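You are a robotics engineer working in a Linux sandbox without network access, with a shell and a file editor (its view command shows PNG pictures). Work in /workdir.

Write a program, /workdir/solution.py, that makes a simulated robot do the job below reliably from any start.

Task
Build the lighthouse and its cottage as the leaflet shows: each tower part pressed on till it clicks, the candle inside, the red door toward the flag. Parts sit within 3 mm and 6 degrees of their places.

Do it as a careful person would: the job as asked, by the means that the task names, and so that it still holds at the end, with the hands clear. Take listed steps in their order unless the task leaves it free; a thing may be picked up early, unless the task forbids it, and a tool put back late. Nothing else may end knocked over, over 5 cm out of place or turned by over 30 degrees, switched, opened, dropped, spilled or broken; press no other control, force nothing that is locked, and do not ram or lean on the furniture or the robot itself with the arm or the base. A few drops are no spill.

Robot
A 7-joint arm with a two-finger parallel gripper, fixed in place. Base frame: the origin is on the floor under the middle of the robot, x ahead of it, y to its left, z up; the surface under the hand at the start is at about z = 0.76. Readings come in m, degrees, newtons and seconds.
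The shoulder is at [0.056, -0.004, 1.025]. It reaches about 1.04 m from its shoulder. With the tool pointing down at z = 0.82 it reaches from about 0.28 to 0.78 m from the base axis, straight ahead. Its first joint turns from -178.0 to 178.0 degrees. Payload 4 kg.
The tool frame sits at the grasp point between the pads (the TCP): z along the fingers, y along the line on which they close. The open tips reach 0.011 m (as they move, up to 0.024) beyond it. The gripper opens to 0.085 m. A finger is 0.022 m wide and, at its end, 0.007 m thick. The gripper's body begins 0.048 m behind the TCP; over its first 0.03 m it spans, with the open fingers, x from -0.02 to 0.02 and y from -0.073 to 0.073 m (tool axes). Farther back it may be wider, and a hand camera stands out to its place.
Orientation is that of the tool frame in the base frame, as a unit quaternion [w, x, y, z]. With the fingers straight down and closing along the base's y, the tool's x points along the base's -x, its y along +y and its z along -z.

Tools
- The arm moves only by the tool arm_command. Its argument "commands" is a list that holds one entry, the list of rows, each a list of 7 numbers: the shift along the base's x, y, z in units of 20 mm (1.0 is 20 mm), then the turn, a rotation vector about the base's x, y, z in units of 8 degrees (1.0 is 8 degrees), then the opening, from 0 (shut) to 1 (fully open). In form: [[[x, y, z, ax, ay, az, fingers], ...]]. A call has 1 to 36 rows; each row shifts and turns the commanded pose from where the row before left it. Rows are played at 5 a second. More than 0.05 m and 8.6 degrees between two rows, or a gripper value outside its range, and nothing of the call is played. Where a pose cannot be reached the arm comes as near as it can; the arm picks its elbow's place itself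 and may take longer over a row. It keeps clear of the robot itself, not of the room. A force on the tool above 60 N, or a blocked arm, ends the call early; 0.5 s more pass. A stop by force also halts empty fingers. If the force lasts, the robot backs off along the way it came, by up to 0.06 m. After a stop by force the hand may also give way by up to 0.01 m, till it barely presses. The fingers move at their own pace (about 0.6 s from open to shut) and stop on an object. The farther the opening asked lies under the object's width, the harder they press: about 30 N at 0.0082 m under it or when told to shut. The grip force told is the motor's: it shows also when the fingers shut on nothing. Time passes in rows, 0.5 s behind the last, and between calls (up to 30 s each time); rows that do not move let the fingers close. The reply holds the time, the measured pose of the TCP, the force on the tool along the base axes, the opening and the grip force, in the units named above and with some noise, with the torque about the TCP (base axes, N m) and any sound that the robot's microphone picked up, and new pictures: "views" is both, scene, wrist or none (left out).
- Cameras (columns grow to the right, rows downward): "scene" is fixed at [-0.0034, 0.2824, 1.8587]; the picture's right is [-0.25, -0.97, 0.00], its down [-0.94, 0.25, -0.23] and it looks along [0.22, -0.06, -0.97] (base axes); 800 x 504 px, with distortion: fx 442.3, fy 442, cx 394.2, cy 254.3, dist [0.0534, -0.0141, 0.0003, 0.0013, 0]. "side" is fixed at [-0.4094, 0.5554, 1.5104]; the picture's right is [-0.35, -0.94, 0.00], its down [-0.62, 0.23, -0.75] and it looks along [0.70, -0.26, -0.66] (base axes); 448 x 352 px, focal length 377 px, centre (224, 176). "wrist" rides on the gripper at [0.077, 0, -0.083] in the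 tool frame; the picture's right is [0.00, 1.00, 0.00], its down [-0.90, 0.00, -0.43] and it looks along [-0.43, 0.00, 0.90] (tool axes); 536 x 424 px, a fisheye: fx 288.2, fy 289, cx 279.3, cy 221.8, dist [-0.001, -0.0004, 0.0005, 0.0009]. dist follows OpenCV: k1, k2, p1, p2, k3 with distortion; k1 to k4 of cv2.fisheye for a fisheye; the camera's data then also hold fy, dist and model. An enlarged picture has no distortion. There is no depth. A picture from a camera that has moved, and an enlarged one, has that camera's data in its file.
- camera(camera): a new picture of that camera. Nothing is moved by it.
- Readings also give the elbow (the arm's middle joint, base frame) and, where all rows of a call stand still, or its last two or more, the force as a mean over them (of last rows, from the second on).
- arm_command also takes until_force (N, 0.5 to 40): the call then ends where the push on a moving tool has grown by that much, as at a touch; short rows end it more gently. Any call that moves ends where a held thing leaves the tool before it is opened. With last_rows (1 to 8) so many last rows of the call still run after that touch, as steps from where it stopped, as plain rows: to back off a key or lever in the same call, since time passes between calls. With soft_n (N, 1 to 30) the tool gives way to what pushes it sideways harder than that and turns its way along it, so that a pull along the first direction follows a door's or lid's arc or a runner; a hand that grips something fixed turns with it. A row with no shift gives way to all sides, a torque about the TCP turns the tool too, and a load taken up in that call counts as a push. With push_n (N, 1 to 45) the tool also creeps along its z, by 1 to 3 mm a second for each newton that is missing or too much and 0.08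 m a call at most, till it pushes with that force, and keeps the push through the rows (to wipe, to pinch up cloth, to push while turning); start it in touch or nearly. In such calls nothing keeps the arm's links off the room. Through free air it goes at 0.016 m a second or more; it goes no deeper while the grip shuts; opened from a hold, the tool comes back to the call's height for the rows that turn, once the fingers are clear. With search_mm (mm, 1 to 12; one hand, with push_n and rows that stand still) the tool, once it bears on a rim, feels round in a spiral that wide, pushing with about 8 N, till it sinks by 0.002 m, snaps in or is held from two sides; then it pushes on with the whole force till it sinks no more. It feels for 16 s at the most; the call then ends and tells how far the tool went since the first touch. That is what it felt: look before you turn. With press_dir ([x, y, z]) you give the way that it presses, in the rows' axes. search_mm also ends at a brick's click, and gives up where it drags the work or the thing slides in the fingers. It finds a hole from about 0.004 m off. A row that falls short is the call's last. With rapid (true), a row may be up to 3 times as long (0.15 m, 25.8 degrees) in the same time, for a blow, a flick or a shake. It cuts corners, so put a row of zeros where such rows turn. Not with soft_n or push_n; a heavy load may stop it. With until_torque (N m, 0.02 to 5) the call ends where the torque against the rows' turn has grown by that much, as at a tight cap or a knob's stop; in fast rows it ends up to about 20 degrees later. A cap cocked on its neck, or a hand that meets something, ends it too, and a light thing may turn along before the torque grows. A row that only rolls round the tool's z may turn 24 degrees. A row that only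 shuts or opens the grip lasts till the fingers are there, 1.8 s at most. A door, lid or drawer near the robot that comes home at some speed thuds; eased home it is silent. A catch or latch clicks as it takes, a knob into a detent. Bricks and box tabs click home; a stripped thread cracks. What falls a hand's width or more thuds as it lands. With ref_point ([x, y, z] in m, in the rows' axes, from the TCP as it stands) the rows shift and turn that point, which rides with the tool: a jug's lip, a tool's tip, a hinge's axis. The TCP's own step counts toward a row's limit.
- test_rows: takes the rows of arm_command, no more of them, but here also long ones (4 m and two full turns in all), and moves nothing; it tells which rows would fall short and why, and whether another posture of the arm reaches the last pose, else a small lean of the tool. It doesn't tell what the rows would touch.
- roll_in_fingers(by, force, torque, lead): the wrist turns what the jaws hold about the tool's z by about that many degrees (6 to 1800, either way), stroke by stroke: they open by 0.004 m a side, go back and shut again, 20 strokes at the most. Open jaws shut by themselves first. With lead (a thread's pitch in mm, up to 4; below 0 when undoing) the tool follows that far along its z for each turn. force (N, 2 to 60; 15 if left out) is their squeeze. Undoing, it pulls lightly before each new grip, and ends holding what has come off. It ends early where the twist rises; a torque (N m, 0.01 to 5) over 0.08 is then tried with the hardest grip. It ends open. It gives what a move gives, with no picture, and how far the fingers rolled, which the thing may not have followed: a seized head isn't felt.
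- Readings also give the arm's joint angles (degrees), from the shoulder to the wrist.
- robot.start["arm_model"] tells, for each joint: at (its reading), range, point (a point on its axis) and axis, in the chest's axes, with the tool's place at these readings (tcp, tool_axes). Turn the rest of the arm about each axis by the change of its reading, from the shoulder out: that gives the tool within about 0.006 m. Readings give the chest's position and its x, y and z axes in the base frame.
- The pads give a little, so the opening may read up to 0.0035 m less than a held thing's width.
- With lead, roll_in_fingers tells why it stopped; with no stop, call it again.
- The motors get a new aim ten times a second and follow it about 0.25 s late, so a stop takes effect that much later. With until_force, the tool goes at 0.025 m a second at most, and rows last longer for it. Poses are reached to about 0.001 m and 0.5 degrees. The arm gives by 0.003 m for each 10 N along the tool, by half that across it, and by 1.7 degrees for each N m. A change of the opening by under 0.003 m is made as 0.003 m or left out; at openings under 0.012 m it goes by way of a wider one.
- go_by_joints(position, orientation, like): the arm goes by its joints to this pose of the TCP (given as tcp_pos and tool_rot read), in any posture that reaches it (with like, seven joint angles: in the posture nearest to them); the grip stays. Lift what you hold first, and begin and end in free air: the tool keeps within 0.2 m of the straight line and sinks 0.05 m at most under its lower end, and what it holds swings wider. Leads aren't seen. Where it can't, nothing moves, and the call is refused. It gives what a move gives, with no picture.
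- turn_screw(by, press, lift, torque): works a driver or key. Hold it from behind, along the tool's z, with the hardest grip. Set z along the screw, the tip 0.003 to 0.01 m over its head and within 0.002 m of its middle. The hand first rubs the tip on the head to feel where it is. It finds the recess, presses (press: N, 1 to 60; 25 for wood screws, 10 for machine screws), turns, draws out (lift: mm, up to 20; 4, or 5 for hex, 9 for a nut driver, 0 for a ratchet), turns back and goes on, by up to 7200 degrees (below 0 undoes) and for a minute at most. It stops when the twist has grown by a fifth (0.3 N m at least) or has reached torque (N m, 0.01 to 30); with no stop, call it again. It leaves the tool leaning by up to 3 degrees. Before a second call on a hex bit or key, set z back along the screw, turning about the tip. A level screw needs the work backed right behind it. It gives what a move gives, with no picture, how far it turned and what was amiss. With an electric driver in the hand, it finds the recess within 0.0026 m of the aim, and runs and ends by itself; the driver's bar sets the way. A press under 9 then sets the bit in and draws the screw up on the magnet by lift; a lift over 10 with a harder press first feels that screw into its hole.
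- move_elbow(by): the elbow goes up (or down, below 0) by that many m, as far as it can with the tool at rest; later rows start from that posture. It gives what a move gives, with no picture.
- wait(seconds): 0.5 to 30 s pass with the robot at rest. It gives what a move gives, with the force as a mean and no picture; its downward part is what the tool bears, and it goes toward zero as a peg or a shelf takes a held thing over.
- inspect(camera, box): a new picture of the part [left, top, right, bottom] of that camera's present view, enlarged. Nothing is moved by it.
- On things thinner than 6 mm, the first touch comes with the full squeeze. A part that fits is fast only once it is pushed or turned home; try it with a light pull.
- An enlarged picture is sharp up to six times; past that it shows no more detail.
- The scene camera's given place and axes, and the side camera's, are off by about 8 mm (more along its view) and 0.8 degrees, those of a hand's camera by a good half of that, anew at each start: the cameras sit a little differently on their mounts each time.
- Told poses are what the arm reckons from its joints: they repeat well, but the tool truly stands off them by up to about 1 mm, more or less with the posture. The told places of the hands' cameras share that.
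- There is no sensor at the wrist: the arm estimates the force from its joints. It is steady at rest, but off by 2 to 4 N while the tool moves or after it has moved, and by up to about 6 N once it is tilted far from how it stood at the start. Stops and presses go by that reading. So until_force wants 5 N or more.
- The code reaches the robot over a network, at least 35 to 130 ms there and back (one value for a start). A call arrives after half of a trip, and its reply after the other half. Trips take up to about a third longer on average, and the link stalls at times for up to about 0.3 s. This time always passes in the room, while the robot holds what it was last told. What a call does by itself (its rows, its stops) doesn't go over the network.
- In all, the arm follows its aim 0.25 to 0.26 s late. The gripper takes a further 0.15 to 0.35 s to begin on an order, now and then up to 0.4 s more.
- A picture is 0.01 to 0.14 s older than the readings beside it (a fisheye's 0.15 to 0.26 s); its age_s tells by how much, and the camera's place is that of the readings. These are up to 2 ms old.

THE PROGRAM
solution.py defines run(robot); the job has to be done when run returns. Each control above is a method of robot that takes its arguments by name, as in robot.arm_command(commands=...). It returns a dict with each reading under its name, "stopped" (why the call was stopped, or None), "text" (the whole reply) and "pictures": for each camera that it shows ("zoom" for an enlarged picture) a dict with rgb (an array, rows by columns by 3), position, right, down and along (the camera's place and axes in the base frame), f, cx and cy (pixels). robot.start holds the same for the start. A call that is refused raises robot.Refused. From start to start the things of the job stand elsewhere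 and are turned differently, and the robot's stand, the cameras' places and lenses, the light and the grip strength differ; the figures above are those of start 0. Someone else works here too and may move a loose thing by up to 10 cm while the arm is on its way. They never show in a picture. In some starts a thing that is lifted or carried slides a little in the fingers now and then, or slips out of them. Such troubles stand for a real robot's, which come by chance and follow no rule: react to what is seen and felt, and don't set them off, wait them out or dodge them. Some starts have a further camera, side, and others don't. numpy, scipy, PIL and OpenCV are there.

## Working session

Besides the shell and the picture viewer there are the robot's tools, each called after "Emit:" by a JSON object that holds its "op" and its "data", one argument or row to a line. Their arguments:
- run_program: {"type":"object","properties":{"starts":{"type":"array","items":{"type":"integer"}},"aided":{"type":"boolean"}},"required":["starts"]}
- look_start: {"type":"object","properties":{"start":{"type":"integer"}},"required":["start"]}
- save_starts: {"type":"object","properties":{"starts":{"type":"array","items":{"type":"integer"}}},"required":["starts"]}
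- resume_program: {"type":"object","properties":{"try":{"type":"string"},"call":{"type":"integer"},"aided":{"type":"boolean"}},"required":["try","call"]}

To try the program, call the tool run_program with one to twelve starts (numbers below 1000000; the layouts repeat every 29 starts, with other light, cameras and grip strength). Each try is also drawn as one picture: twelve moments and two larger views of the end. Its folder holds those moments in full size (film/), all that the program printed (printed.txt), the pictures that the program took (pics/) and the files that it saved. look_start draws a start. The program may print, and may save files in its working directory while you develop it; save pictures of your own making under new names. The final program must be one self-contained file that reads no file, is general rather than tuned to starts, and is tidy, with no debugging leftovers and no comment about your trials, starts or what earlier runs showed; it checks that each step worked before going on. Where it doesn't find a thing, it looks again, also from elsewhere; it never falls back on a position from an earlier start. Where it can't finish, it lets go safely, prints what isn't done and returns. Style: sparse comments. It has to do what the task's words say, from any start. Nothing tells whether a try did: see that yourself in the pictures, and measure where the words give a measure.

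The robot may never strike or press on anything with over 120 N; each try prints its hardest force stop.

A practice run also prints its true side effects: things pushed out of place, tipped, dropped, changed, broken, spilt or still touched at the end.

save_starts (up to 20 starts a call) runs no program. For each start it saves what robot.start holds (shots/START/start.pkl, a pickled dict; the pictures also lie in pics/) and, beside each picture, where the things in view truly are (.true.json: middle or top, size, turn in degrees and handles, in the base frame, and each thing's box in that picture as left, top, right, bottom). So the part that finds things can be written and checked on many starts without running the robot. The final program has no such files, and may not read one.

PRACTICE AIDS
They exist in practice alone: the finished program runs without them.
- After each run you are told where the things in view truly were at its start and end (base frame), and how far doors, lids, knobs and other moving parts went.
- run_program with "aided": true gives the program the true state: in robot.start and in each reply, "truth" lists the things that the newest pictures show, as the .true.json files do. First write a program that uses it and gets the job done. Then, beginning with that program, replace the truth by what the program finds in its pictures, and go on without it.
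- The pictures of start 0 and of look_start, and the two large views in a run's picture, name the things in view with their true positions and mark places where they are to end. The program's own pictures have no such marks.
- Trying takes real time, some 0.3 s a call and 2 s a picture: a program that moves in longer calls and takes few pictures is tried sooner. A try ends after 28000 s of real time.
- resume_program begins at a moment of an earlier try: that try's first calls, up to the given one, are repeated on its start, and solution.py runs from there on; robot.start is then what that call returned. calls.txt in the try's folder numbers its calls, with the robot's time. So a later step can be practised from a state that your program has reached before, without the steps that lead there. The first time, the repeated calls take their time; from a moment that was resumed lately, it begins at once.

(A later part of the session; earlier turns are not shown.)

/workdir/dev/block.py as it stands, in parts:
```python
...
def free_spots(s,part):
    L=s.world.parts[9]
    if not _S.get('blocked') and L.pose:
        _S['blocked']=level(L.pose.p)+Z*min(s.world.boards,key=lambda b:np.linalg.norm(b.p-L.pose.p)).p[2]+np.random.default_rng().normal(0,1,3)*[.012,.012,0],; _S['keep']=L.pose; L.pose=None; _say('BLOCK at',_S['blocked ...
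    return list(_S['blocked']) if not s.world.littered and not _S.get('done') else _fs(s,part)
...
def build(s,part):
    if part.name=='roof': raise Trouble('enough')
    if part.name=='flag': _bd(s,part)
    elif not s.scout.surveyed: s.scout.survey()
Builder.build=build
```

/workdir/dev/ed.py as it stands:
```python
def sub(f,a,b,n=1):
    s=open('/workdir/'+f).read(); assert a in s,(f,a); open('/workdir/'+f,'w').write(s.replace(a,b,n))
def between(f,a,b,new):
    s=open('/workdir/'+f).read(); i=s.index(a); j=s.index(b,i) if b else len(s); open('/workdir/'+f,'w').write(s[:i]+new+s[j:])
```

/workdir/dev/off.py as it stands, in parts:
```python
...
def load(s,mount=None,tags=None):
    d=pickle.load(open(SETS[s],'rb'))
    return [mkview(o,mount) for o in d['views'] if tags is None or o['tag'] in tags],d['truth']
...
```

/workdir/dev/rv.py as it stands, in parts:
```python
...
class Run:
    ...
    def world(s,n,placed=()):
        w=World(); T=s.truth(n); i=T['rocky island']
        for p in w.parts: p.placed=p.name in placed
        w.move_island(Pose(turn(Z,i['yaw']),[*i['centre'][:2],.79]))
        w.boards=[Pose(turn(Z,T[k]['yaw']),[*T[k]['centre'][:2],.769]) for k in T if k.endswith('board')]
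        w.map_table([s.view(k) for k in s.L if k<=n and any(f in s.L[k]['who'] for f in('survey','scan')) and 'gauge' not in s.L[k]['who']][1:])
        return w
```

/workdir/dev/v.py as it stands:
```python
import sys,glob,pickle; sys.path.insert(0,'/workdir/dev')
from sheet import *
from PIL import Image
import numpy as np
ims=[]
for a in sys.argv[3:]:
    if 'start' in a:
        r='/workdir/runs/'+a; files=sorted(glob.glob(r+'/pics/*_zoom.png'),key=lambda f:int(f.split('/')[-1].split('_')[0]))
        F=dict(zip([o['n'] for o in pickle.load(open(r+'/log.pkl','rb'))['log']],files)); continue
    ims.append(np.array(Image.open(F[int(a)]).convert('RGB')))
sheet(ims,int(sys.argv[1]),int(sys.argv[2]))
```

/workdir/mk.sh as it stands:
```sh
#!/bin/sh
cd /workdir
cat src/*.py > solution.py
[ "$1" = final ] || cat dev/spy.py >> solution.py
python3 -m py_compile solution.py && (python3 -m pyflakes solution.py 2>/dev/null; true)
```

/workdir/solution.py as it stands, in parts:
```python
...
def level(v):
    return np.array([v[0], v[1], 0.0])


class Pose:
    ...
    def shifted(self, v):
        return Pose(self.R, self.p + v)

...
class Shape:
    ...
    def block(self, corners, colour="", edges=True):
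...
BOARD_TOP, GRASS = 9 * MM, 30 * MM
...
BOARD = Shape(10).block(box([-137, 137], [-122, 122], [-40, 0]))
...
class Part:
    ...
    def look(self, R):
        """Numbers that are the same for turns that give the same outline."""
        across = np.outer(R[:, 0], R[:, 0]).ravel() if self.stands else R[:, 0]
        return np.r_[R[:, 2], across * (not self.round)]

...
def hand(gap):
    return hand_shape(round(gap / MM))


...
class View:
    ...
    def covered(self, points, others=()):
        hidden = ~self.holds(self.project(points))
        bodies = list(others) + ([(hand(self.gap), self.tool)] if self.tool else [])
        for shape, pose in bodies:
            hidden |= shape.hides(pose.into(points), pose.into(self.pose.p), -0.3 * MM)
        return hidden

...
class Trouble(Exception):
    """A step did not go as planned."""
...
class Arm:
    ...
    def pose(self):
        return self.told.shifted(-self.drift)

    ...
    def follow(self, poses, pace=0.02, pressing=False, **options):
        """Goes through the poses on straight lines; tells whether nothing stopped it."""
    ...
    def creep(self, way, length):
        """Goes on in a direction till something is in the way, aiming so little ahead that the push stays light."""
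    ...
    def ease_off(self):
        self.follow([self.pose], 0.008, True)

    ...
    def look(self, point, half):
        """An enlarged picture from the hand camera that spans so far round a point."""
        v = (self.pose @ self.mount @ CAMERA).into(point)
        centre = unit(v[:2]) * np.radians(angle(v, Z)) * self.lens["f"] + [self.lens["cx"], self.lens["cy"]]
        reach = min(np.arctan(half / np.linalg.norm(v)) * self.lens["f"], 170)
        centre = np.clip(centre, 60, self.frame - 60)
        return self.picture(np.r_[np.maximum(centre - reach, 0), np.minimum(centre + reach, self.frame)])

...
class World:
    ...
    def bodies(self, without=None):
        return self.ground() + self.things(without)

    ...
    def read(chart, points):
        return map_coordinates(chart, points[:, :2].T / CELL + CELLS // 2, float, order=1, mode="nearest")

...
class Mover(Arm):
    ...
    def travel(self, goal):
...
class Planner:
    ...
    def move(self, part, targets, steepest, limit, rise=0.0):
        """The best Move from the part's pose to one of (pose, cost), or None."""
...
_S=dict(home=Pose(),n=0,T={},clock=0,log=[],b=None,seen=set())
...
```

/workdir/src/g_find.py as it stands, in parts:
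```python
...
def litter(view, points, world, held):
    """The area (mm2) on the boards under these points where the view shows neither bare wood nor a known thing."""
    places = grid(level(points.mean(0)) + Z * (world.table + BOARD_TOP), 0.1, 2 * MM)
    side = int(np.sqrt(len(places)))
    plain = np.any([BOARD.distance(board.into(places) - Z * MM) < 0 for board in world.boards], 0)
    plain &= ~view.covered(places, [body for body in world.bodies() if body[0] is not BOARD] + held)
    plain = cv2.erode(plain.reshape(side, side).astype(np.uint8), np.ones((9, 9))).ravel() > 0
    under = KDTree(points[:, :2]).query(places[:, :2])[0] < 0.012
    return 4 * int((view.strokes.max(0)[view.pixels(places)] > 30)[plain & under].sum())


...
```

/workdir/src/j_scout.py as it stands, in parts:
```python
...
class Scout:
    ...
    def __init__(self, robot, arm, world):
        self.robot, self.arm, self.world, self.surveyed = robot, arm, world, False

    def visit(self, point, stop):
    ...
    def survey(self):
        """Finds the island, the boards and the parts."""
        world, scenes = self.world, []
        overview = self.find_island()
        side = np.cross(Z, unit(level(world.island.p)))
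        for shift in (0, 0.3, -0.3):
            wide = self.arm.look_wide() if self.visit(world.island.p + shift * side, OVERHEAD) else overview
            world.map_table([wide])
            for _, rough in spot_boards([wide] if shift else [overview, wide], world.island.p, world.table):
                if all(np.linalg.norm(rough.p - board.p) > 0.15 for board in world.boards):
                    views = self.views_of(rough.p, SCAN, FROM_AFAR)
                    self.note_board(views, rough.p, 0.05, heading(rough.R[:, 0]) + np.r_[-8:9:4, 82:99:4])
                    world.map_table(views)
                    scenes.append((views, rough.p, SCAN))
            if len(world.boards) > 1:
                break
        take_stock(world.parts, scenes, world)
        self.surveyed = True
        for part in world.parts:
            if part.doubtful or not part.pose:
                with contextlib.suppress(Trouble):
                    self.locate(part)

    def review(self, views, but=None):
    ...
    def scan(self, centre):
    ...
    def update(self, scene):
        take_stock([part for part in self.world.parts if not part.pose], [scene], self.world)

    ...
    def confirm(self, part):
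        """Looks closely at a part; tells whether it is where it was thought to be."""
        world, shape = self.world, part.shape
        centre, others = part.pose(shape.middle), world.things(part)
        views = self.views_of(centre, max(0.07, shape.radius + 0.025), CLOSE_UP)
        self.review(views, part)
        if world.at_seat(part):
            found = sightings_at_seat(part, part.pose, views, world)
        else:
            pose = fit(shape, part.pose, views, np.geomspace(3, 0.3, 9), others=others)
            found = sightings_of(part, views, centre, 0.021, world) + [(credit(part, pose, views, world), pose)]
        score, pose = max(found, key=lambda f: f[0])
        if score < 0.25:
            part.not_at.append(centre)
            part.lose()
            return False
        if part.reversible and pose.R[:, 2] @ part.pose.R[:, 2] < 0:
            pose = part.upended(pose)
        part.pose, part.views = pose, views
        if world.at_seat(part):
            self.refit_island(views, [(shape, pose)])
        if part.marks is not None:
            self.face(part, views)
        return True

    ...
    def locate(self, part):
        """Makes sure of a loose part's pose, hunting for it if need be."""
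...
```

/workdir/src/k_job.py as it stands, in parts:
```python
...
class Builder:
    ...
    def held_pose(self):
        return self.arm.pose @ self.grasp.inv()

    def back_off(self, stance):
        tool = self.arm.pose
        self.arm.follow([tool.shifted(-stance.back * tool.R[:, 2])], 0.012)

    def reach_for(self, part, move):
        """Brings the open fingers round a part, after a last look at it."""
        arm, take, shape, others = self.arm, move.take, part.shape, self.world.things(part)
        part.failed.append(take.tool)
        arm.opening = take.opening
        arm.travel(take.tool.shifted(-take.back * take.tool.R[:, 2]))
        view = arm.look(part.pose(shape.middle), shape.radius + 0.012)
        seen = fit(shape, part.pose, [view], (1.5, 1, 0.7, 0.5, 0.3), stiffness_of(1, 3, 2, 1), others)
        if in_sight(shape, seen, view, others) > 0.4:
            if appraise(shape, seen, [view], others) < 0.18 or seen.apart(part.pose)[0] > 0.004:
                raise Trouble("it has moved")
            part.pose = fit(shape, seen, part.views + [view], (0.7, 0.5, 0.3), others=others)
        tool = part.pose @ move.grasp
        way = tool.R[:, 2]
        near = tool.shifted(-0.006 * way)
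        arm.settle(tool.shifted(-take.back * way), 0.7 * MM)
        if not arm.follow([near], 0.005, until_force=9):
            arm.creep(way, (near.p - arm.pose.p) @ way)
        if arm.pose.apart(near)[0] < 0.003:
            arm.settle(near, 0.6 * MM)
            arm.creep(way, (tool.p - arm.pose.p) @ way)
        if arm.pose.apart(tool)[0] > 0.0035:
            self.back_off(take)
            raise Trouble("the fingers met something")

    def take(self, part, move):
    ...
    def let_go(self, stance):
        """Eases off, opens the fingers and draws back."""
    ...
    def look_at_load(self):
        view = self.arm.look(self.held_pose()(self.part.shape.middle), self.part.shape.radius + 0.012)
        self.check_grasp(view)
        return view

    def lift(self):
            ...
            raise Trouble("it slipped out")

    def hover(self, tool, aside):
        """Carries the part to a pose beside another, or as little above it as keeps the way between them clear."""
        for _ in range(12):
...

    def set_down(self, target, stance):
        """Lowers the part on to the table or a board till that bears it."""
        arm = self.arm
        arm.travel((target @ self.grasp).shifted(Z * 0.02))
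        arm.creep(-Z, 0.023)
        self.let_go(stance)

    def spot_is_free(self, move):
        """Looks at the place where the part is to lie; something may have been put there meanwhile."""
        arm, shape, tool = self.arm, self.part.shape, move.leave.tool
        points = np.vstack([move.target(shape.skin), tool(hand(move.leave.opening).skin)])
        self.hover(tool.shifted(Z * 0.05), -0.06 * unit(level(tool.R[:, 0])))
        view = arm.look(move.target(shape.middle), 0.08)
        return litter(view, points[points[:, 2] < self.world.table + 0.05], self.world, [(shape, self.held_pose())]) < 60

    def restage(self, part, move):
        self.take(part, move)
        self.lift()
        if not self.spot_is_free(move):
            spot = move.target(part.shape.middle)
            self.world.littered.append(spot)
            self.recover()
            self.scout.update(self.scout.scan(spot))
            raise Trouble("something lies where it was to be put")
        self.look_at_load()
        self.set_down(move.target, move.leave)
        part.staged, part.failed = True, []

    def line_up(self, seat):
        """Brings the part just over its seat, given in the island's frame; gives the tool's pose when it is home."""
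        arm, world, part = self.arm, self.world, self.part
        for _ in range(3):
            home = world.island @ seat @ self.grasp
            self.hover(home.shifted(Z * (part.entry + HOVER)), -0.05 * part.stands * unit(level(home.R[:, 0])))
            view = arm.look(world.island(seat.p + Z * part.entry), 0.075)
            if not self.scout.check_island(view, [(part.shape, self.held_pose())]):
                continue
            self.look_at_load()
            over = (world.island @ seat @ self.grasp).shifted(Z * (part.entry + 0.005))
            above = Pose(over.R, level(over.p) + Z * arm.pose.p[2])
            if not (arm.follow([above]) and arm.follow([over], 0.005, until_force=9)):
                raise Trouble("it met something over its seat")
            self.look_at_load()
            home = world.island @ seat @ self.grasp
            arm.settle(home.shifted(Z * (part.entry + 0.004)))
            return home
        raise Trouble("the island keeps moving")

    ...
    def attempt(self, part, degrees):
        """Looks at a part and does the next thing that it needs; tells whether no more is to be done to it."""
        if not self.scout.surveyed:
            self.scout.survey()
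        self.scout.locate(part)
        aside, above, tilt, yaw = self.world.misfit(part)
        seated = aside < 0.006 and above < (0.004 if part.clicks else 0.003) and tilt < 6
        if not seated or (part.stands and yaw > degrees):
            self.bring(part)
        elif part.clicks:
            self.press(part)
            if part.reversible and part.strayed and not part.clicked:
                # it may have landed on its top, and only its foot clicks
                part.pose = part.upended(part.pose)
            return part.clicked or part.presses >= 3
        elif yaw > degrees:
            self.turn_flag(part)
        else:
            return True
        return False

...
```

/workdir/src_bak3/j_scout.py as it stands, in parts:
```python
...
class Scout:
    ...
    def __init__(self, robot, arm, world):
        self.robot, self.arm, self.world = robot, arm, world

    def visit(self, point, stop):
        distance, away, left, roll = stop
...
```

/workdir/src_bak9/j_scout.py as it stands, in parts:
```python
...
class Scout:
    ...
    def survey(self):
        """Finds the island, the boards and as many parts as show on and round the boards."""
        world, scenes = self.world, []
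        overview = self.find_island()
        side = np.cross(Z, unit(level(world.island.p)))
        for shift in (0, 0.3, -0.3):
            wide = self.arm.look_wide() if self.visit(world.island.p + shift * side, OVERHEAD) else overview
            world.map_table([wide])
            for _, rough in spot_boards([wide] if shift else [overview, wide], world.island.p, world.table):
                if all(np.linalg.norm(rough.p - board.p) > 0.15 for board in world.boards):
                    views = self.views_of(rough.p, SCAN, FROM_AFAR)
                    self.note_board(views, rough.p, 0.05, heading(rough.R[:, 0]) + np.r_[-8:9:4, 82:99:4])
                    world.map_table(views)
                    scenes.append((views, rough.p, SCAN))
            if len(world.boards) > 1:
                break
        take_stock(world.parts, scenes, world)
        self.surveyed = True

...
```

```bash
cd /workdir && for d in runs/058_*; do echo $d; grep -h "BLOCK\|LITTER\|TROUBLE\|scan\|RESTAGED\|LOST\|Trace\|heard\|confirm lantern" $d/printed.txt | cut -c1-130; done; grep -v '^$' runs/058_start2002/printed.txt | sed -n 4,70p | cut -c1-170
```

```text
runs/058_start2002
  45   93  confirm lantern True d[-0.4  1.8 -0.2] tilt 0.2/0 yaw 0/13.0 0.56
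  51  103 BLOCK at [707.5 257.9 768.9]
  65  125  LITTER 0 [700.2 263.9 791.9]
  72  133  RESTAGED flag
  86  159 TROUBLE in attempt : the fingers met something
 100  180 TROUBLE in attempt : the fingers met something
 114  206 TROUBLE in attempt : the fingers met something
 127  227 TROUBLE in attempt : the fingers met something
 146  255 TROUBLE in attempt : the fingers met something
 160  282 TROUBLE in attempt : the fingers met something
 174  307 TROUBLE in attempt : the fingers met something
 190  343 TROUBLE in attempt : the fingers met something
 209  370  LITTER 0 [585.8 222.5 784.3]
 218  383  RESTAGED flag
runs/058_start2054
  38   85 BLOCK at [538.4 309.1 768.6]
  52  111  LITTER 360 [537.  306.  783.8]
  69  143  scan [542.5 311.5 788.1] ['lantern']
  69  143 TROUBLE in attempt : something lies where it was to be put
  88  180  LITTER 0 [634.7 382.5 782.8]
  98  194  RESTAGED flag
runs/058_start2080
  40   86 BLOCK at [586.7 178.7 769.1]
  51  105  LITTER 172 [595.3 183.8 791.9]
  68  129  scan [579.8 190.5 788. ] ['lantern']
  68  129 TROUBLE in attempt : something lies where it was to be put
  87  174  LITTER 0 [660.  189.2 784.1]
  97  188  RESTAGED flag
runs/058_start2086
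  38   80 BLOCK at [544.8 352.8 768.8]
  49  100  LITTER 60 [551.2 341.8 791.6]
  66  124  scan [533.  345.9 787.7] ['lantern']
  66  124 TROUBLE in attempt : something lies where it was to be put
  86  160  LITTER 0 [624.8 278.5 783.8]
  96  174  RESTAGED flag
runs/058_start2154
  38   82  LOST lantern
  38   82  confirm lantern False NO POSE 
  44   90  scan [456.8 423.3 768.9] ['lantern']
  50  114  confirm lantern True d[-0.3  1.5  0.5] tilt 0.4/0 yaw 0/36.0 0.56
  56  124 BLOCK at [521.9 326.7 769.2]
  69  143  LITTER 396 [514.5 336.9 791.7]
  86  166  scan [533.7 333.6 788.1] ['lantern']
  86  166 TROUBLE in attempt : something lies where it was to be put
 104  211  LITTER 440 [496.3 312.4 783.9]
 121  236  scan [477.6 312.9 773.7] []
 121  236 TROUBLE in attempt : something lies where it was to be put
 139  266  LITTER 184 [589.  314.1 783.3]
 156  290  scan [573.5 317.7 773.7] []
 156  290 TROUBLE in attempt : something lies where it was to be put
 174  318  LITTER 0 [622.7 349.5 783.8]
 184  331  RESTAGED flag
runs/058_start5032
  38   83 BLOCK at [636.2 295.1 769.1]
  52  106  LITTER 652 [644.2 301.1 791.7]
  68  128  scan [643.  283.3 787.9] ['lantern']
  68  128 TROUBLE in attempt : something lies where it was to be put
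  86  173  LITTER 224 [589.  254.9 784.4]
 103  197  scan [576.8 231.2 773.6] []
 103  197 TROUBLE in attempt : something lies where it was to be put
 122  228    stop: row 7: the held thing left the tool heard: thud F [-0.3, 0.2, -0.9] gap 0.0
 122  228 TROUBLE in travel : the arm was stopped on its way
 122  228 TROUBLE in attempt : the arm was stopped on its way
 135  246  LOST lantern
 135  246  LOST flag
 141  254  scan [652.  318.8 769.4] ['flag', 'lantern']
 160  308  LITTER 0 [679.6 346.6 784.6]
 170  321  RESTAGED flag
 215  394 TROUBLE in attempt : the fingers met something
  45   93 survey 74s boards 2 holder True missing []
  45   93 == flag
  51  103  confirm flag True d[-1.1  1.1 -0.7] tilt 89.8/90 yaw 72/72.0 0.45
  51  103 BLOCK at [707.5 257.9 768.9]
  51  103  to_board w13 pitch 90 tip [ 2. -4. 36.] | tilt 2 roll -25 op 31 c0.22 | tilt 26 roll -75 op 31 c0.00 | 2.77 0.5s
  51  103  move w13 pitch 90 tip [ 2. -4. 36.] | tilt 2 roll -25 op 31 c0.22 | tilt 26 roll -75 op 31 c0.00 | 2.77
  60  118  reach d[-0.7  1.2 -1.1] tilt 89.9/90 yaw 72/72.0 tool err [-0.3 -0.5 -0.8] F [0.5 0.1 0.5] q [  6.  75.  -6.  22.   6.  84. -26.]
  61  120  took gap 12.8
  65  125  LITTER 0 [700.2 263.9 791.9]
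  66  125  grasp change [-0.6 -0.3 -1. ] [ 0.4 -0.8 -0.6] 0.51 d[-0.1  0.6 -4.8] tilt 69.1/69 yaw 31/35.0
  69  129    creep [ 2.8  1.3 25. ] 0.5 F [-6.5 -1.7 15.8]
  72  133  RESTAGED flag
  72  133 == flag
  78  142  confirm flag True d[-0.2  1.2  0.3] tilt 90.9/90 yaw 44/44.0 0.48
  78  142  to_seat NONE 0.5s
  78  142  to_board w13 pitch 90 tip [ 1. -4. 28.] | tilt 2 roll 112 op 31 c0.00 | tilt 0 roll 8 op 31 c0.00 | 1.04 0.1s
  78  142  move w13 pitch 90 tip [ 1. -4. 28.] | tilt 2 roll 112 op 31 c0.00 | tilt 0 roll 8 op 31 c0.00 | 1.04
  85  157   MET at [ 2.   1.7 32.8] F [-0.5  0.5  7.8]
  86  159 TROUBLE in attempt : the fingers met something
  86  159 == flag
  92  167  confirm flag True d[-0.3  1.3 -0.1] tilt 90.3/90 yaw 44/44.0 0.49
  92  167  to_seat NONE 0.1s
  92  167  to_board w13 pitch 90 tip [ 1. -4. 28.] | tilt 4 roll -67 op 31 c0.00 | tilt 5 roll -115 op 31 c0.02 | 1.89 0.1s
  92  167  move w13 pitch 90 tip [ 1. -4. 28.] | tilt 4 roll -67 op 31 c0.00 | tilt 5 roll -115 op 31 c0.02 | 1.89
  99  179   MET at [ 0.4  0.3 32.4] F [0.3 1.1 9. ]
 100  180 TROUBLE in attempt : the fingers met something
 100  180 == flag
 106  189  confirm flag True d[0.1 1.2 0.7] tilt 90.3/90 yaw 44/44.0 0.49
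 106  189  to_seat NONE 0.2s
 106  189  to_board w13 pitch 90 tip [ 1. -4. 28.] | tilt 1 roll 112 op 31 c0.00 | tilt 0 roll 8 op 31 c0.00 | 2.24 0.2s
 106  189  move w13 pitch 90 tip [ 1. -4. 28.] | tilt 1 roll 112 op 31 c0.00 | tilt 0 roll 8 op 31 c0.00 | 2.24
 113  204   MET at [ 2.   1.6 32.5] F [0.9 0.2 7.7]
 114  206 TROUBLE in attempt : the fingers met something
 114  206 == flag
 120  214  confirm flag True d[-0.2  1.5  0.7] tilt 90.4/90 yaw 44/44.0 0.49
 120  214  to_seat NONE 0.1s
 120  214  to_board w13 pitch 90 tip [ 1. -4. 28.] | tilt 4 roll -67 op 31 c0.00 | tilt 5 roll -115 op 31 c0.02 | 3.09 0.6s
 120  214  move w13 pitch 90 tip [ 1. -4. 28.] | tilt 4 roll -67 op 31 c0.00 | tilt 5 roll -115 op 31 c0.02 | 3.09
 126  226   MET at [ 0.3  0.7 31.3] F [0.3 0.2 9.2]
 127  227 TROUBLE in attempt : the fingers met something
 127  227 == flag
 133  236  confirm flag True d[-0.1  1.2  0.4] tilt 90.4/90 yaw 44/44.0 0.47
 133  236  to_seat NONE 0.2s
 133  236  to_board w13 pitch 105 tip [ 0. -3. 37.] | tilt 16 roll -66 op 31 c0.02 | tilt 16 roll 103 op 31 c0.04 | 2.51 0.2s
 133  236  move w13 pitch 105 tip [ 0. -3. 37.] | tilt 16 roll -66 op 31 c0.02 | tilt 16 roll 103 op 31 c0.04 | 2.51
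 145  254   MET at [ 3.3  4.  12.4] F [-0.5  2.   7. ]
 146  255 TROUBLE in attempt : the fingers met something
 146  255 == flag
 152  264  confirm flag True d[-1.2  1.2 -0.1] tilt 89.9/90 yaw 44/44.0 0.48
 152  264  to_seat NONE 0.1s
 152  264  to_board w13 pitch 120 tip [ 0. -2. 42.] | tilt 30 roll 113 op 31 c0.05 | tilt 30 roll -48 op 31 c0.05 | 3.49 0.5s
 152  264  move w13 pitch 120 tip [ 0. -2. 42.] | tilt 30 roll 113 op 31 c0.05 | tilt 30 roll -48 op 31 c0.05 | 3.49
 159  281   MET at [-9.7 11.6 27.7] F [-3.4  2.2  6.3]
 160  282 TROUBLE in attempt : the fingers met something
 160  282 == flag
 166  290  confirm flag True d[-1.1  1.1 -0.1] tilt 90.0/90 yaw 44/44.0 0.51
 166  290  to_seat NONE 0.1s
 166  290  to_board w13 pitch 75 tip [ 1. -2. 24.] | tilt 18 roll 114 op 31 c0.46 | tilt 18 roll 9 op 31 c0.15 | 2.68 0.2s
 166  290  move w13 pitch 75 tip [ 1. -2. 24.] | tilt 18 roll 114 op 31 c0.46 | tilt 18 roll 9 op 31 c0.15 | 2.68
 173  305   MET at [ 2.6 -6.9 24. ] F [-1.7 -1.4 10.8]
 174  307 TROUBLE in attempt : the fingers met something
 174  307 == flag
 176  319  UNTWIST [ 21.  21.  -1.  59.   0. 100.  -2.]
 182  327  confirm flag True d[-1.2  0.7  1.3] tilt 90.6/90 yaw 44/44.0 0.48
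 182  327  to_seat NONE 0.1s
 182  327  to_board w13 pitch 90 tip [ 1. -4. 28.] | tilt 2 roll 113 op 31 c0.00 | tilt 0 roll 8 op 31 c0.00 | 3.45 0.3s
 182  327  move w13 pitch 90 tip [ 1. -4. 28.] | tilt 2 roll 113 op 31 c0.00 | tilt 0 roll 8 op 31 c0.00 | 3.45
```

```bash
cd /workdir && python3 dev/v.py 3 430 058_start2002 65 058_start2086 49 058_start2080 51 058_start5032 86 058_start2154 104 139; grep -n "def hides" -B2 -A22 src/a_geom.py | head -70
```

```text
100-        return np.where((side > 0) & (ends > 0), np.hypot(side, ends), np.maximum(side, ends))
101-
102:    def hides(self, points, eye, slack):
103-        p, d = points - self.at, eye - points
104-        dz = np.where(np.abs(d[:, 2]) < 1e-9, 1e-9, d[:, 2])
105-        trim = min(slack, (self.z1 - self.z0) / 4)
106-        a, b = (self.z0 + trim - p[:, 2]) / dz, (self.z1 - trim - p[:, 2]) / dz
107-        first, last = np.maximum(np.minimum(a, b), 0), np.minimum(np.maximum(a, b), 1)
108-        r, dr = self.r0 - slack + self.slope * (p[:, 2] - self.z0), self.slope * dz
109-        A = d[:, 0] ** 2 + d[:, 1] ** 2 - dr ** 2
110-        B = p[:, 0] * d[:, 0] + p[:, 1] * d[:, 1] - r * dr
111-        C = p[:, 0] ** 2 + p[:, 1] ** 2 - r ** 2
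112-        t = np.stack([first, last, np.clip(-B / np.maximum(A, 1e-12), first, last)])
113-        return (first < last) & ((A * t + 2 * B) * t + C < 0).any(0)
114-
115-    def outline(self, eye):
116-        """The two lines along which the side turns away from the eye."""
117-        e = eye - self.at
118-        cosine = (self.r0 + self.slope * (e[2] - self.z0)) / max(np.hypot(e[0], e[1]), 1e-9)
119-        if abs(cosine) > 0.97:
120-            return []
121-        r1 = self.r0 + self.slope * (self.z1 - self.z0)
122-        sides = np.arctan2(e[1], e[0]) + np.array([-1, 1]) * np.arccos(cosine)
123-        outs = [np.array([np.cos(a), np.sin(a), 0]) for a in sides]
124-        return [(self.at + o * self.r0 + Z * self.z0, self.at + o * r1 + Z * self.z1) for o in outs]
--
137-        return (points @ self.normals.T + self.offsets).max(1)
138-
139:    def hides(self, points, eye, slack):
140-        out = points @ self.normals.T + self.offsets + slack
141-        rate = (eye - points) @ self.normals.T
142-        t = -out / np.where(np.abs(rate) < 1e-12, 1e-12, rate)
143-        return np.where(rate < 0, t, 0).max(1).clip(0) < np.where(rate >= 0, t, 1).min(1).clip(None, 1)
144-
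145-    def creases(self):
146-        hull = self.hull
147-        for i, (face, near) in enumerate(zip(hull.simplices, hull.neighbors)):
148-            for k, j in enumerate(near):
149-                if j > i and hull.equations[i, :3] @ hull.equations[j, :3] < 0.99:
150-                    yield self.corners[np.delete(face, k)]
151-
152-
153-def box(xs, ys, zs):
154-    return np.array(list(itertools.product(xs, ys, zs)), float)
155-
156-
157-def along(a, b, step):
158-    n = max(1, int(np.linalg.norm(b - a) / step))
159-    return a + np.outer((np.arange(n) + 0.5) / n, b - a), np.tile(unit(b - a), (n, 1))
160-
161-
--
238-                np.vstack([self.tangents] + [t for _, t in lines]))
239-
240:    def hides(self, points, eye, slack=0.15 * MM):
241-        hidden = np.zeros(len(points), bool)
242-        for solid in () if self.clear else self.solids:
243-            hidden |= solid.hides(points, eye, slack)
244-        return hidden
245-
246-    def distance(self, points):
247-        return np.min([solid.distance(points) for solid in self.solids], 0)
248-
249-
250-class Group(Shape):
251-    """Shapes that are fixed to each other; members holds (shape, pose)."""
252-
253-    def __init__(self, members):
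254-        super().__init__()
255-        self.members = members
```

View /workdir/pics/a.png

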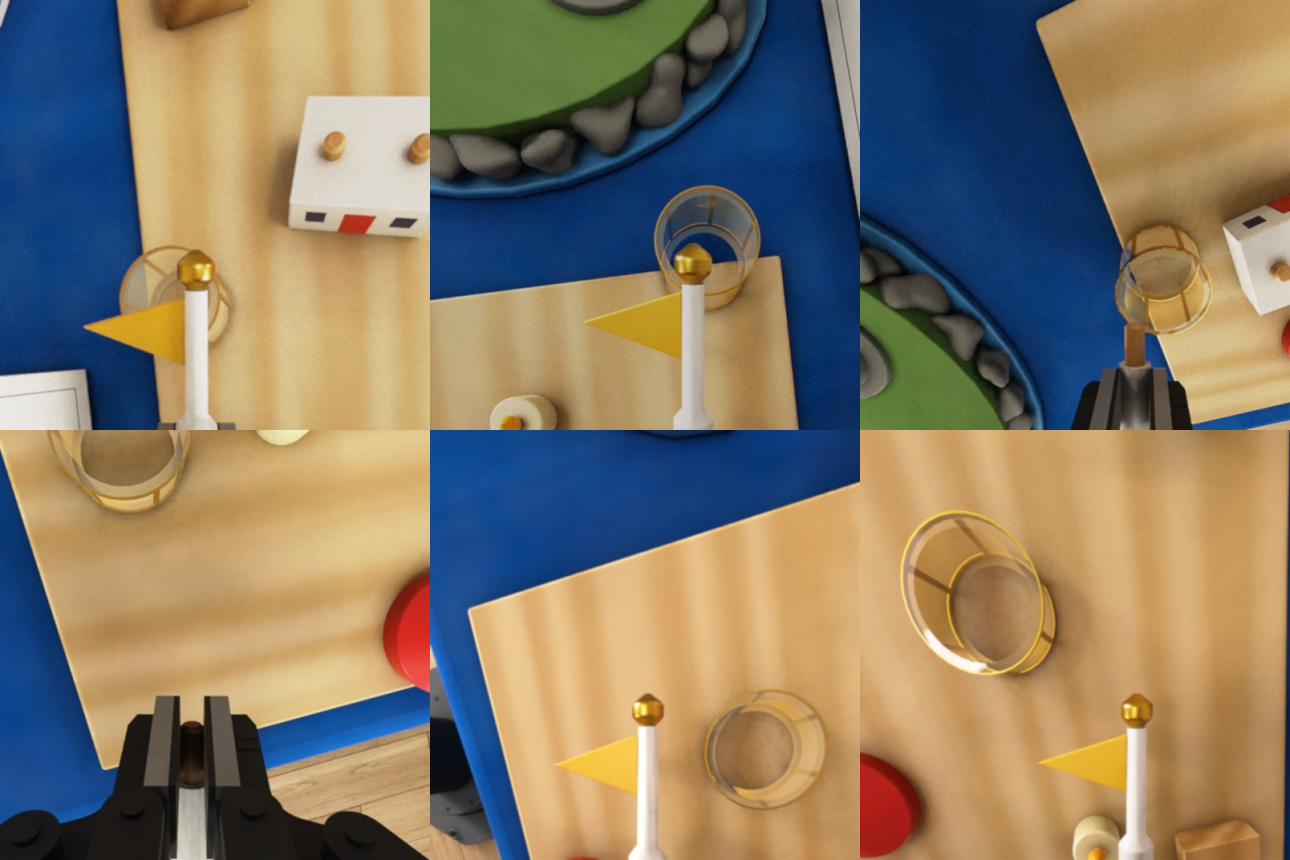

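```bash
cd /workdir && cat > /tmp/e.py <<'E'
exec(open('/workdir/dev/ed.py').read())
sub('src/g_find.py','''    plain &= ~view.covered(places, [body for body in world.bodies() if body[0] is not BOARD] + held)
''','''    plain &= ~view.covered(places, [(solid, pose) for shape, pose in world.bodies() + held if shape is not BOARD
                                    for solid in shape.solids])
''')
between('src/k_job.py','    def set_down(','    def line_up','''    def set_down(self, target, stance):
        """Lowers the part on to the table or a board till that bears it."""
        arm, tool = self.arm, target @ self.grasp
        arm.travel(tool.shifted(Z * 0.045))
        arm.follow([tool.shifted(Z * 0.02)], 0.005, until_force=9)
        arm.creep(-Z, arm.pose.p[2] - tool.p[2] + 0.003)
        if arm.pose.p[2] > tool.p[2] + 0.01:
            arm.ease_off()
            raise self.blocked(tool.p)
        self.let_go(stance)

    def check_spot(self, move):
        """Looks past the part at the place where it is to lie; something may have been put there meanwhile."""
        arm, shape, tool = self.arm, self.part.shape, move.leave.tool
        self.hover(tool.shifted(Z * 0.05), level(tool.R @ [-0.04, np.copysign(0.05, arm.load[:, 1].mean()), 0]))
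        view = arm.look(move.target(shape.middle), 0.08)
        points = np.vstack([move.target(shape.skin), tool(hand(move.leave.opening).skin)])
        if litter(view, points[points[:, 2] < self.world.table + 0.05], self.world, [(shape, self.held_pose())]) > 50:
            raise self.blocked(move.target(shape.middle))

    def restage(self, part, move):
        self.take(part, move)
        self.lift()
        self.check_spot(move)
        self.look_at_load()
        self.set_down(move.target, move.leave)
        part.staged, part.failed = True, []

''')
sub('src/k_job.py','''            raise Trouble("the fingers met something")''','''            raise self.blocked(tool.p)''')
sub('src/k_job.py','''    def back_off(''','''    def blocked(self, point):
        """Notes a place where something unforeseen is in the way, and gives the Trouble to raise."""
        self.world.littered.append(level(point) + Z * (self.world.table + BOARD_TOP))
        self.scout.stale = True
        return Trouble("something is in the way")

    def back_off(''')
sub('src/k_job.py','''        if not self.scout.surveyed:
            self.scout.survey()
''','''        self.scout.catch_up()
''')
sub('src/j_scout.py','''        self.robot, self.arm, self.world, self.surveyed = robot, arm, world, False
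''','''        self.robot, self.arm, self.world = robot, arm, world
        self.surveyed, self.stale = False, True
''')
sub('src/j_scout.py','''        for part in world.parts:
            if part.doubtful or not part.pose:
                with contextlib.suppress(Trouble):
                    self.locate(part)
''','''
    def catch_up(self):
        """At first, and after a surprise, makes sure that every part is accounted for."""
        if not self.stale:
            return
        if self.surveyed:
            with contextlib.suppress(Trouble):
                self.update(self.scan(self.world.littered[-1]))
        else:
            self.survey()
        self.stale = False
        for part in self.world.parts:
            if part.doubtful or not part.pose:
                with contextlib.suppress(Trouble):
                    self.locate(part)
''')
sub('src/j_scout.py','''        part.pose, part.views = pose, views
''','''        part.pose, part.views, part.doubtful = pose, views, False
''')
sub('src/j_scout.py','''"""Finds the island, the boards and the parts."""''','''"""Finds the island, the boards and as many parts as show on and round the boards."""''')
sub('dev/block.py','s.scout.survey()','s.scout.catch_up()')
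sub('dev/block.py',"    if not _S.get('blocked') and L.pose:","    if not _S.get('blocked') and L.pose and not s.world.littered:")
E
python3 /tmp/e.py; ./mk.sh; awk 'length>120{print FILENAME": "FNR}' src/*.py; cat dev/block.py >> solution.py; python3 -m py_compile solution.py; sed -n '/def recover/,/def build/p' src/k_job.py
```

```text
    def recover(self):
        """Frees the hand: a part that is still held goes back to where it was taken."""
        part, arm = self.part, self.arm
        if not part:
            return
        arm.grip(0)
        if arm.gap > 0.002:
            try:
                arm.follow([arm.pose.shifted(Z * 0.02)], 0.008)
                return self.set_down(self.move.take.tool @ self.move.grasp.inv(), self.move.take)
            except Trouble:
                arm.grip(0)
        if arm.gap > 0.002:
            arm.follow([arm.pose.shifted(-Z * 0.35)], 0.005, True, until_force=6)
            arm.creep(-Z, 0.012)
        part.last_at = arm.pose.p
        self.let_go(self.move.take)

    def build(self, part):
```

```bash
cd /workdir && cat mk.sh && ls src dev && wc -l src/*.py && cat dev/block.py
```

```text
#!/bin/sh
cd /workdir
cat src/*.py > solution.py
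[ "$1" = final ] || cat dev/spy.py >> solution.py
python3 -m py_compile solution.py && (python3 -m pyflakes solution.py 2>/dev/null; true)
dev:
al.py
b0.py
ba.py
ba2.py
base0.py
block.py
boards.pkl
c1.py
c2.py
c3.py
c4.py
c5.py
c6.py
c7.py
c8.py
cam.py
chk.py
dims.py
drop.py
drop2.py
e1.py
e2.py
e3.py
e4.py
ed.py
exp.sh
fix2.pkl
g1.py
g2.py
g3.py
g4.py
g5.py
g6.py
g7.py
g8.py
g9.py
hue.pkl
hue.py
k1.py
lib.py
log.sh
ls.py
margins.py
mounts.pkl
off.py
p1.py
p2.py
p3.py
p4.py
p5.py
replay.py
res.py
rv.py
rv2.py
rz.py
rz2.py
s1.py
seen.pkl
sheet.py
slid.py
spy.py
stock0.pkl
stock10.pkl
stock11.pkl
stock13.pkl
stock14.pkl
stock16.pkl
stock19.pkl
stock3.pkl
stock6.pkl
stock9.pkl
sum.py
sv.py
sv2.py
t1.py
v.py
v2.py
vis0.py
x1.py
x2.py
x3.py
x4.py
x5.py
x6.py
x7.py
x8.py
x9.py

src:
a_geom.py
b_parts.py
c_vision.py
e_arm.py
f_world.py
g_find.py
h_move.py
i_plan.py
j_scout.py
k_job.py
   264 src/a_geom.py
   198 src/b_parts.py
   247 src/c_vision.py
   215 src/e_arm.py
    96 src/f_world.py
   184 src/g_find.py
    87 src/h_move.py
   239 src/i_plan.py
   241 src/j_scout.py
   341 src/k_job.py
  2112 total

# dev: the first restage is aimed at the lantern, which the world does not know of; stop after the roof
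_fs=Planner.free_spots
def free_spots(s,part):
    L=s.world.parts[9]
    if not _S.get('blocked') and L.pose and not s.world.littered:
        _S['blocked']=level(L.pose.p)+Z*min(s.world.boards,key=lambda b:np.linalg.norm(b.p-L.pose.p)).p[2]+np.random.default_rng().normal(0,1,3)*[.012,.012,0],; _S['keep']=L.pose; L.pose=None; _say('BLOCK at',_S['blocked'][0]*1e3)
    return list(_S['blocked']) if not s.world.littered and not _S.get('done') else _fs(s,part)
Planner.free_spots=free_spots
_ts=Planner.to_seat
def to_seat(s,part,limit):
    if part.name=='flag' and not _S.get('restaged'): return None
    return _ts(s,part,limit)
Planner.to_seat=to_seat
_wrap(Builder,'restage',lambda s,r,t,p,m:_S.update(restaged=1,done=1))
_tb=Planner.to_board
def to_board(s,part,limit):
    r=_tb(s,part,limit)
    if not r and not _S.get('done') and not s.world.littered:
        _S['done']=1; s.world.parts[9].pose=_S['keep']; _say('BLOCK given up'); r=_tb(s,part,limit)
    return r
Planner.to_board=to_board
_bd=Builder.build
def build(s,part):
    if part.name=='roof': raise Trouble('enough')
    if part.name=='flag': _bd(s,part)
    elif not s.scout.surveyed: s.scout.catch_up()
Builder.build=build
```

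```bash
cd /workdir && ls runs | tail -30 && diff <(cat solution_v054.py) <(cat src/*.py) | head -500
```

```text
054_start5043
054_start5044
054_start5045
055_start5020
055_start5022
055_start5023
055_start5024
055_start5026
055_start5027
055_start5028
055_start5029
055_start5030
055_start5031
055_start5032
055_start5033
056_start5032
057_start1104
057_start2002
057_start2054
057_start2080
057_start2086
057_start2126
057_start2154
057_start5032
058_start2002
058_start2054
058_start2080
058_start2086
058_start2154
058_start5032
10c10
< from scipy.spatial import ConvexHull
---
> from scipy.spatial import ConvexHull, KDTree
364c364
<         self.placed = self.staged = self.clicked = self.handled = self.strayed = False
---
>         self.placed = self.staged = self.clicked = self.handled = self.strayed = self.doubtful = False
937c937
<         self.island, self.holder, self.boards = None, None, []
---
>         self.island, self.holder, self.boards, self.littered = None, None, [], []
1024a1025,1027
> SURE, LIKELY = 0.36, 0.22
> 
> 
1153,1154c1156,1157
<             if not part.pose and score > (0.22 if thorough else 0.36) and inside.mean() < 0.03 and alone:
<                 part.pose = pose
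---
>             if not part.pose and score > (LIKELY if thorough else SURE) and inside.mean() < 0.03 and alone:
>                 part.pose, part.doubtful = pose, score < SURE
1170a1174,1185
> def litter(view, points, world, held):
>     """The area (mm2) on the boards under these points where the view shows neither bare wood nor a known thing."""
>     places = grid(level(points.mean(0)) + Z * (world.table + BOARD_TOP), 0.1, 2 * MM)
>     side = int(np.sqrt(len(places)))
>     plain = np.any([BOARD.distance(board.into(places) - Z * MM) < 0 for board in world.boards], 0)
>     plain &= ~view.covered(places, [(solid, pose) for shape, pose in world.bodies() + held if shape is not BOARD
>                                     for solid in shape.solids])
>     plain = cv2.erode(plain.reshape(side, side).astype(np.uint8), np.ones((9, 9))).ravel() > 0
>     under = KDTree(points[:, :2]).query(places[:, :2])[0] < 0.012
>     return 4 * int((view.strokes.max(0)[view.pixels(places)] > 30)[plain & under].sum())
> 
> 
1227c1242,1243
<     def berth(self, poses):
---
>     def berth(self, poses, above=0.0):
>         """How far the hand and its load stay from the known things, and from a height above the table."""
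1231c1247
<         return self.world.room(points, self.world.bodies()).min()
---
>         return min(self.world.room(points, self.world.bodies()).min(), points[:, 2].min() - self.world.table - above)
1247c1263
<                 if self.berth(poses) >= 0.025:
---
>                 if self.berth(poses, 0.03) >= 0.025:
1485a1502
>         cost += sum(0.1 * (np.linalg.norm(places - place, axis=1) < 0.05) for place in world.littered)
1507a1525,1526
>         if not move and not part.stands:
>             return self.move(part, self.resting(part, part.rests, self.seats(part), part.steepest), 180, limit)
1529c1548,1549
<         self.robot, self.arm, self.world, self.surveyed = robot, arm, world, False
---
>         self.robot, self.arm, self.world = robot, arm, world
>         self.surveyed, self.stale = False, True
1644a1665,1679
>     def catch_up(self):
>         """At first, and after a surprise, makes sure that every part is accounted for."""
>         if not self.stale:
>             return
>         if self.surveyed:
>             with contextlib.suppress(Trouble):
>                 self.update(self.scan(self.world.littered[-1]))
>         else:
>             self.survey()
>         self.stale = False
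>         for part in self.world.parts:
>             if part.doubtful or not part.pose:
>                 with contextlib.suppress(Trouble):
>                     self.locate(part)
> 
1660a1696,1698
>     def update(self, scene):
>         take_stock([part for part in self.world.parts if not part.pose], [scene], self.world)
> 
1689c1727
<         part.pose, part.views = pose, views
---
>         part.pose, part.views, part.doubtful = pose, views, False
1727c1765
<                 take_stock([other for other in self.world.parts if not other.pose], [scene], self.world)
---
>                 self.update(scene)
1753a1792,1797
>     def blocked(self, point):
>         """Notes a place where something unforeseen is in the way, and gives the Trouble to raise."""
>         self.world.littered.append(level(point) + Z * (self.world.table + BOARD_TOP))
>         self.scout.stale = True
>         return Trouble("something is in the way")
> 
1781c1825
<             raise Trouble("the fingers met something")
---
>             raise self.blocked(tool.p)
1804a1849,1851
>         if arm.gap < stance.opening - 0.004:
>             # the fingers press on something with their backs and would take it along
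>             arm.grip(arm.gap - 0.004)
1841,1843c1888,1894
<         arm = self.arm
<         arm.travel((target @ self.grasp).shifted(Z * 0.02))
<         arm.creep(-Z, 0.023)
---
>         arm, tool = self.arm, target @ self.grasp
>         arm.travel(tool.shifted(Z * 0.045))
>         arm.follow([tool.shifted(Z * 0.02)], 0.005, until_force=9)
>         arm.creep(-Z, arm.pose.p[2] - tool.p[2] + 0.003)
>         if arm.pose.p[2] > tool.p[2] + 0.01:
>             arm.ease_off()
>             raise self.blocked(tool.p)
1845a1897,1905
>     def check_spot(self, move):
>         """Looks past the part at the place where it is to lie; something may have been put there meanwhile."""
>         arm, shape, tool = self.arm, self.part.shape, move.leave.tool
>         self.hover(tool.shifted(Z * 0.05), level(tool.R @ [-0.04, np.copysign(0.05, arm.load[:, 1].mean()), 0]))
>         view = arm.look(move.target(shape.middle), 0.08)
>         points = np.vstack([move.target(shape.skin), tool(hand(move.leave.opening).skin)])
>         if litter(view, points[points[:, 2] < self.world.table + 0.05], self.world, [(shape, self.held_pose())]) > 50:
>             raise self.blocked(move.target(shape.middle))
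> 
1849c1909
<         self.arm.travel(move.leave.tool.shifted(Z * 0.03))
---
>         self.check_spot(move)
1983,1984c2043
<         if not self.scout.surveyed:
<             self.scout.survey()
---
>         self.scout.catch_up()
```

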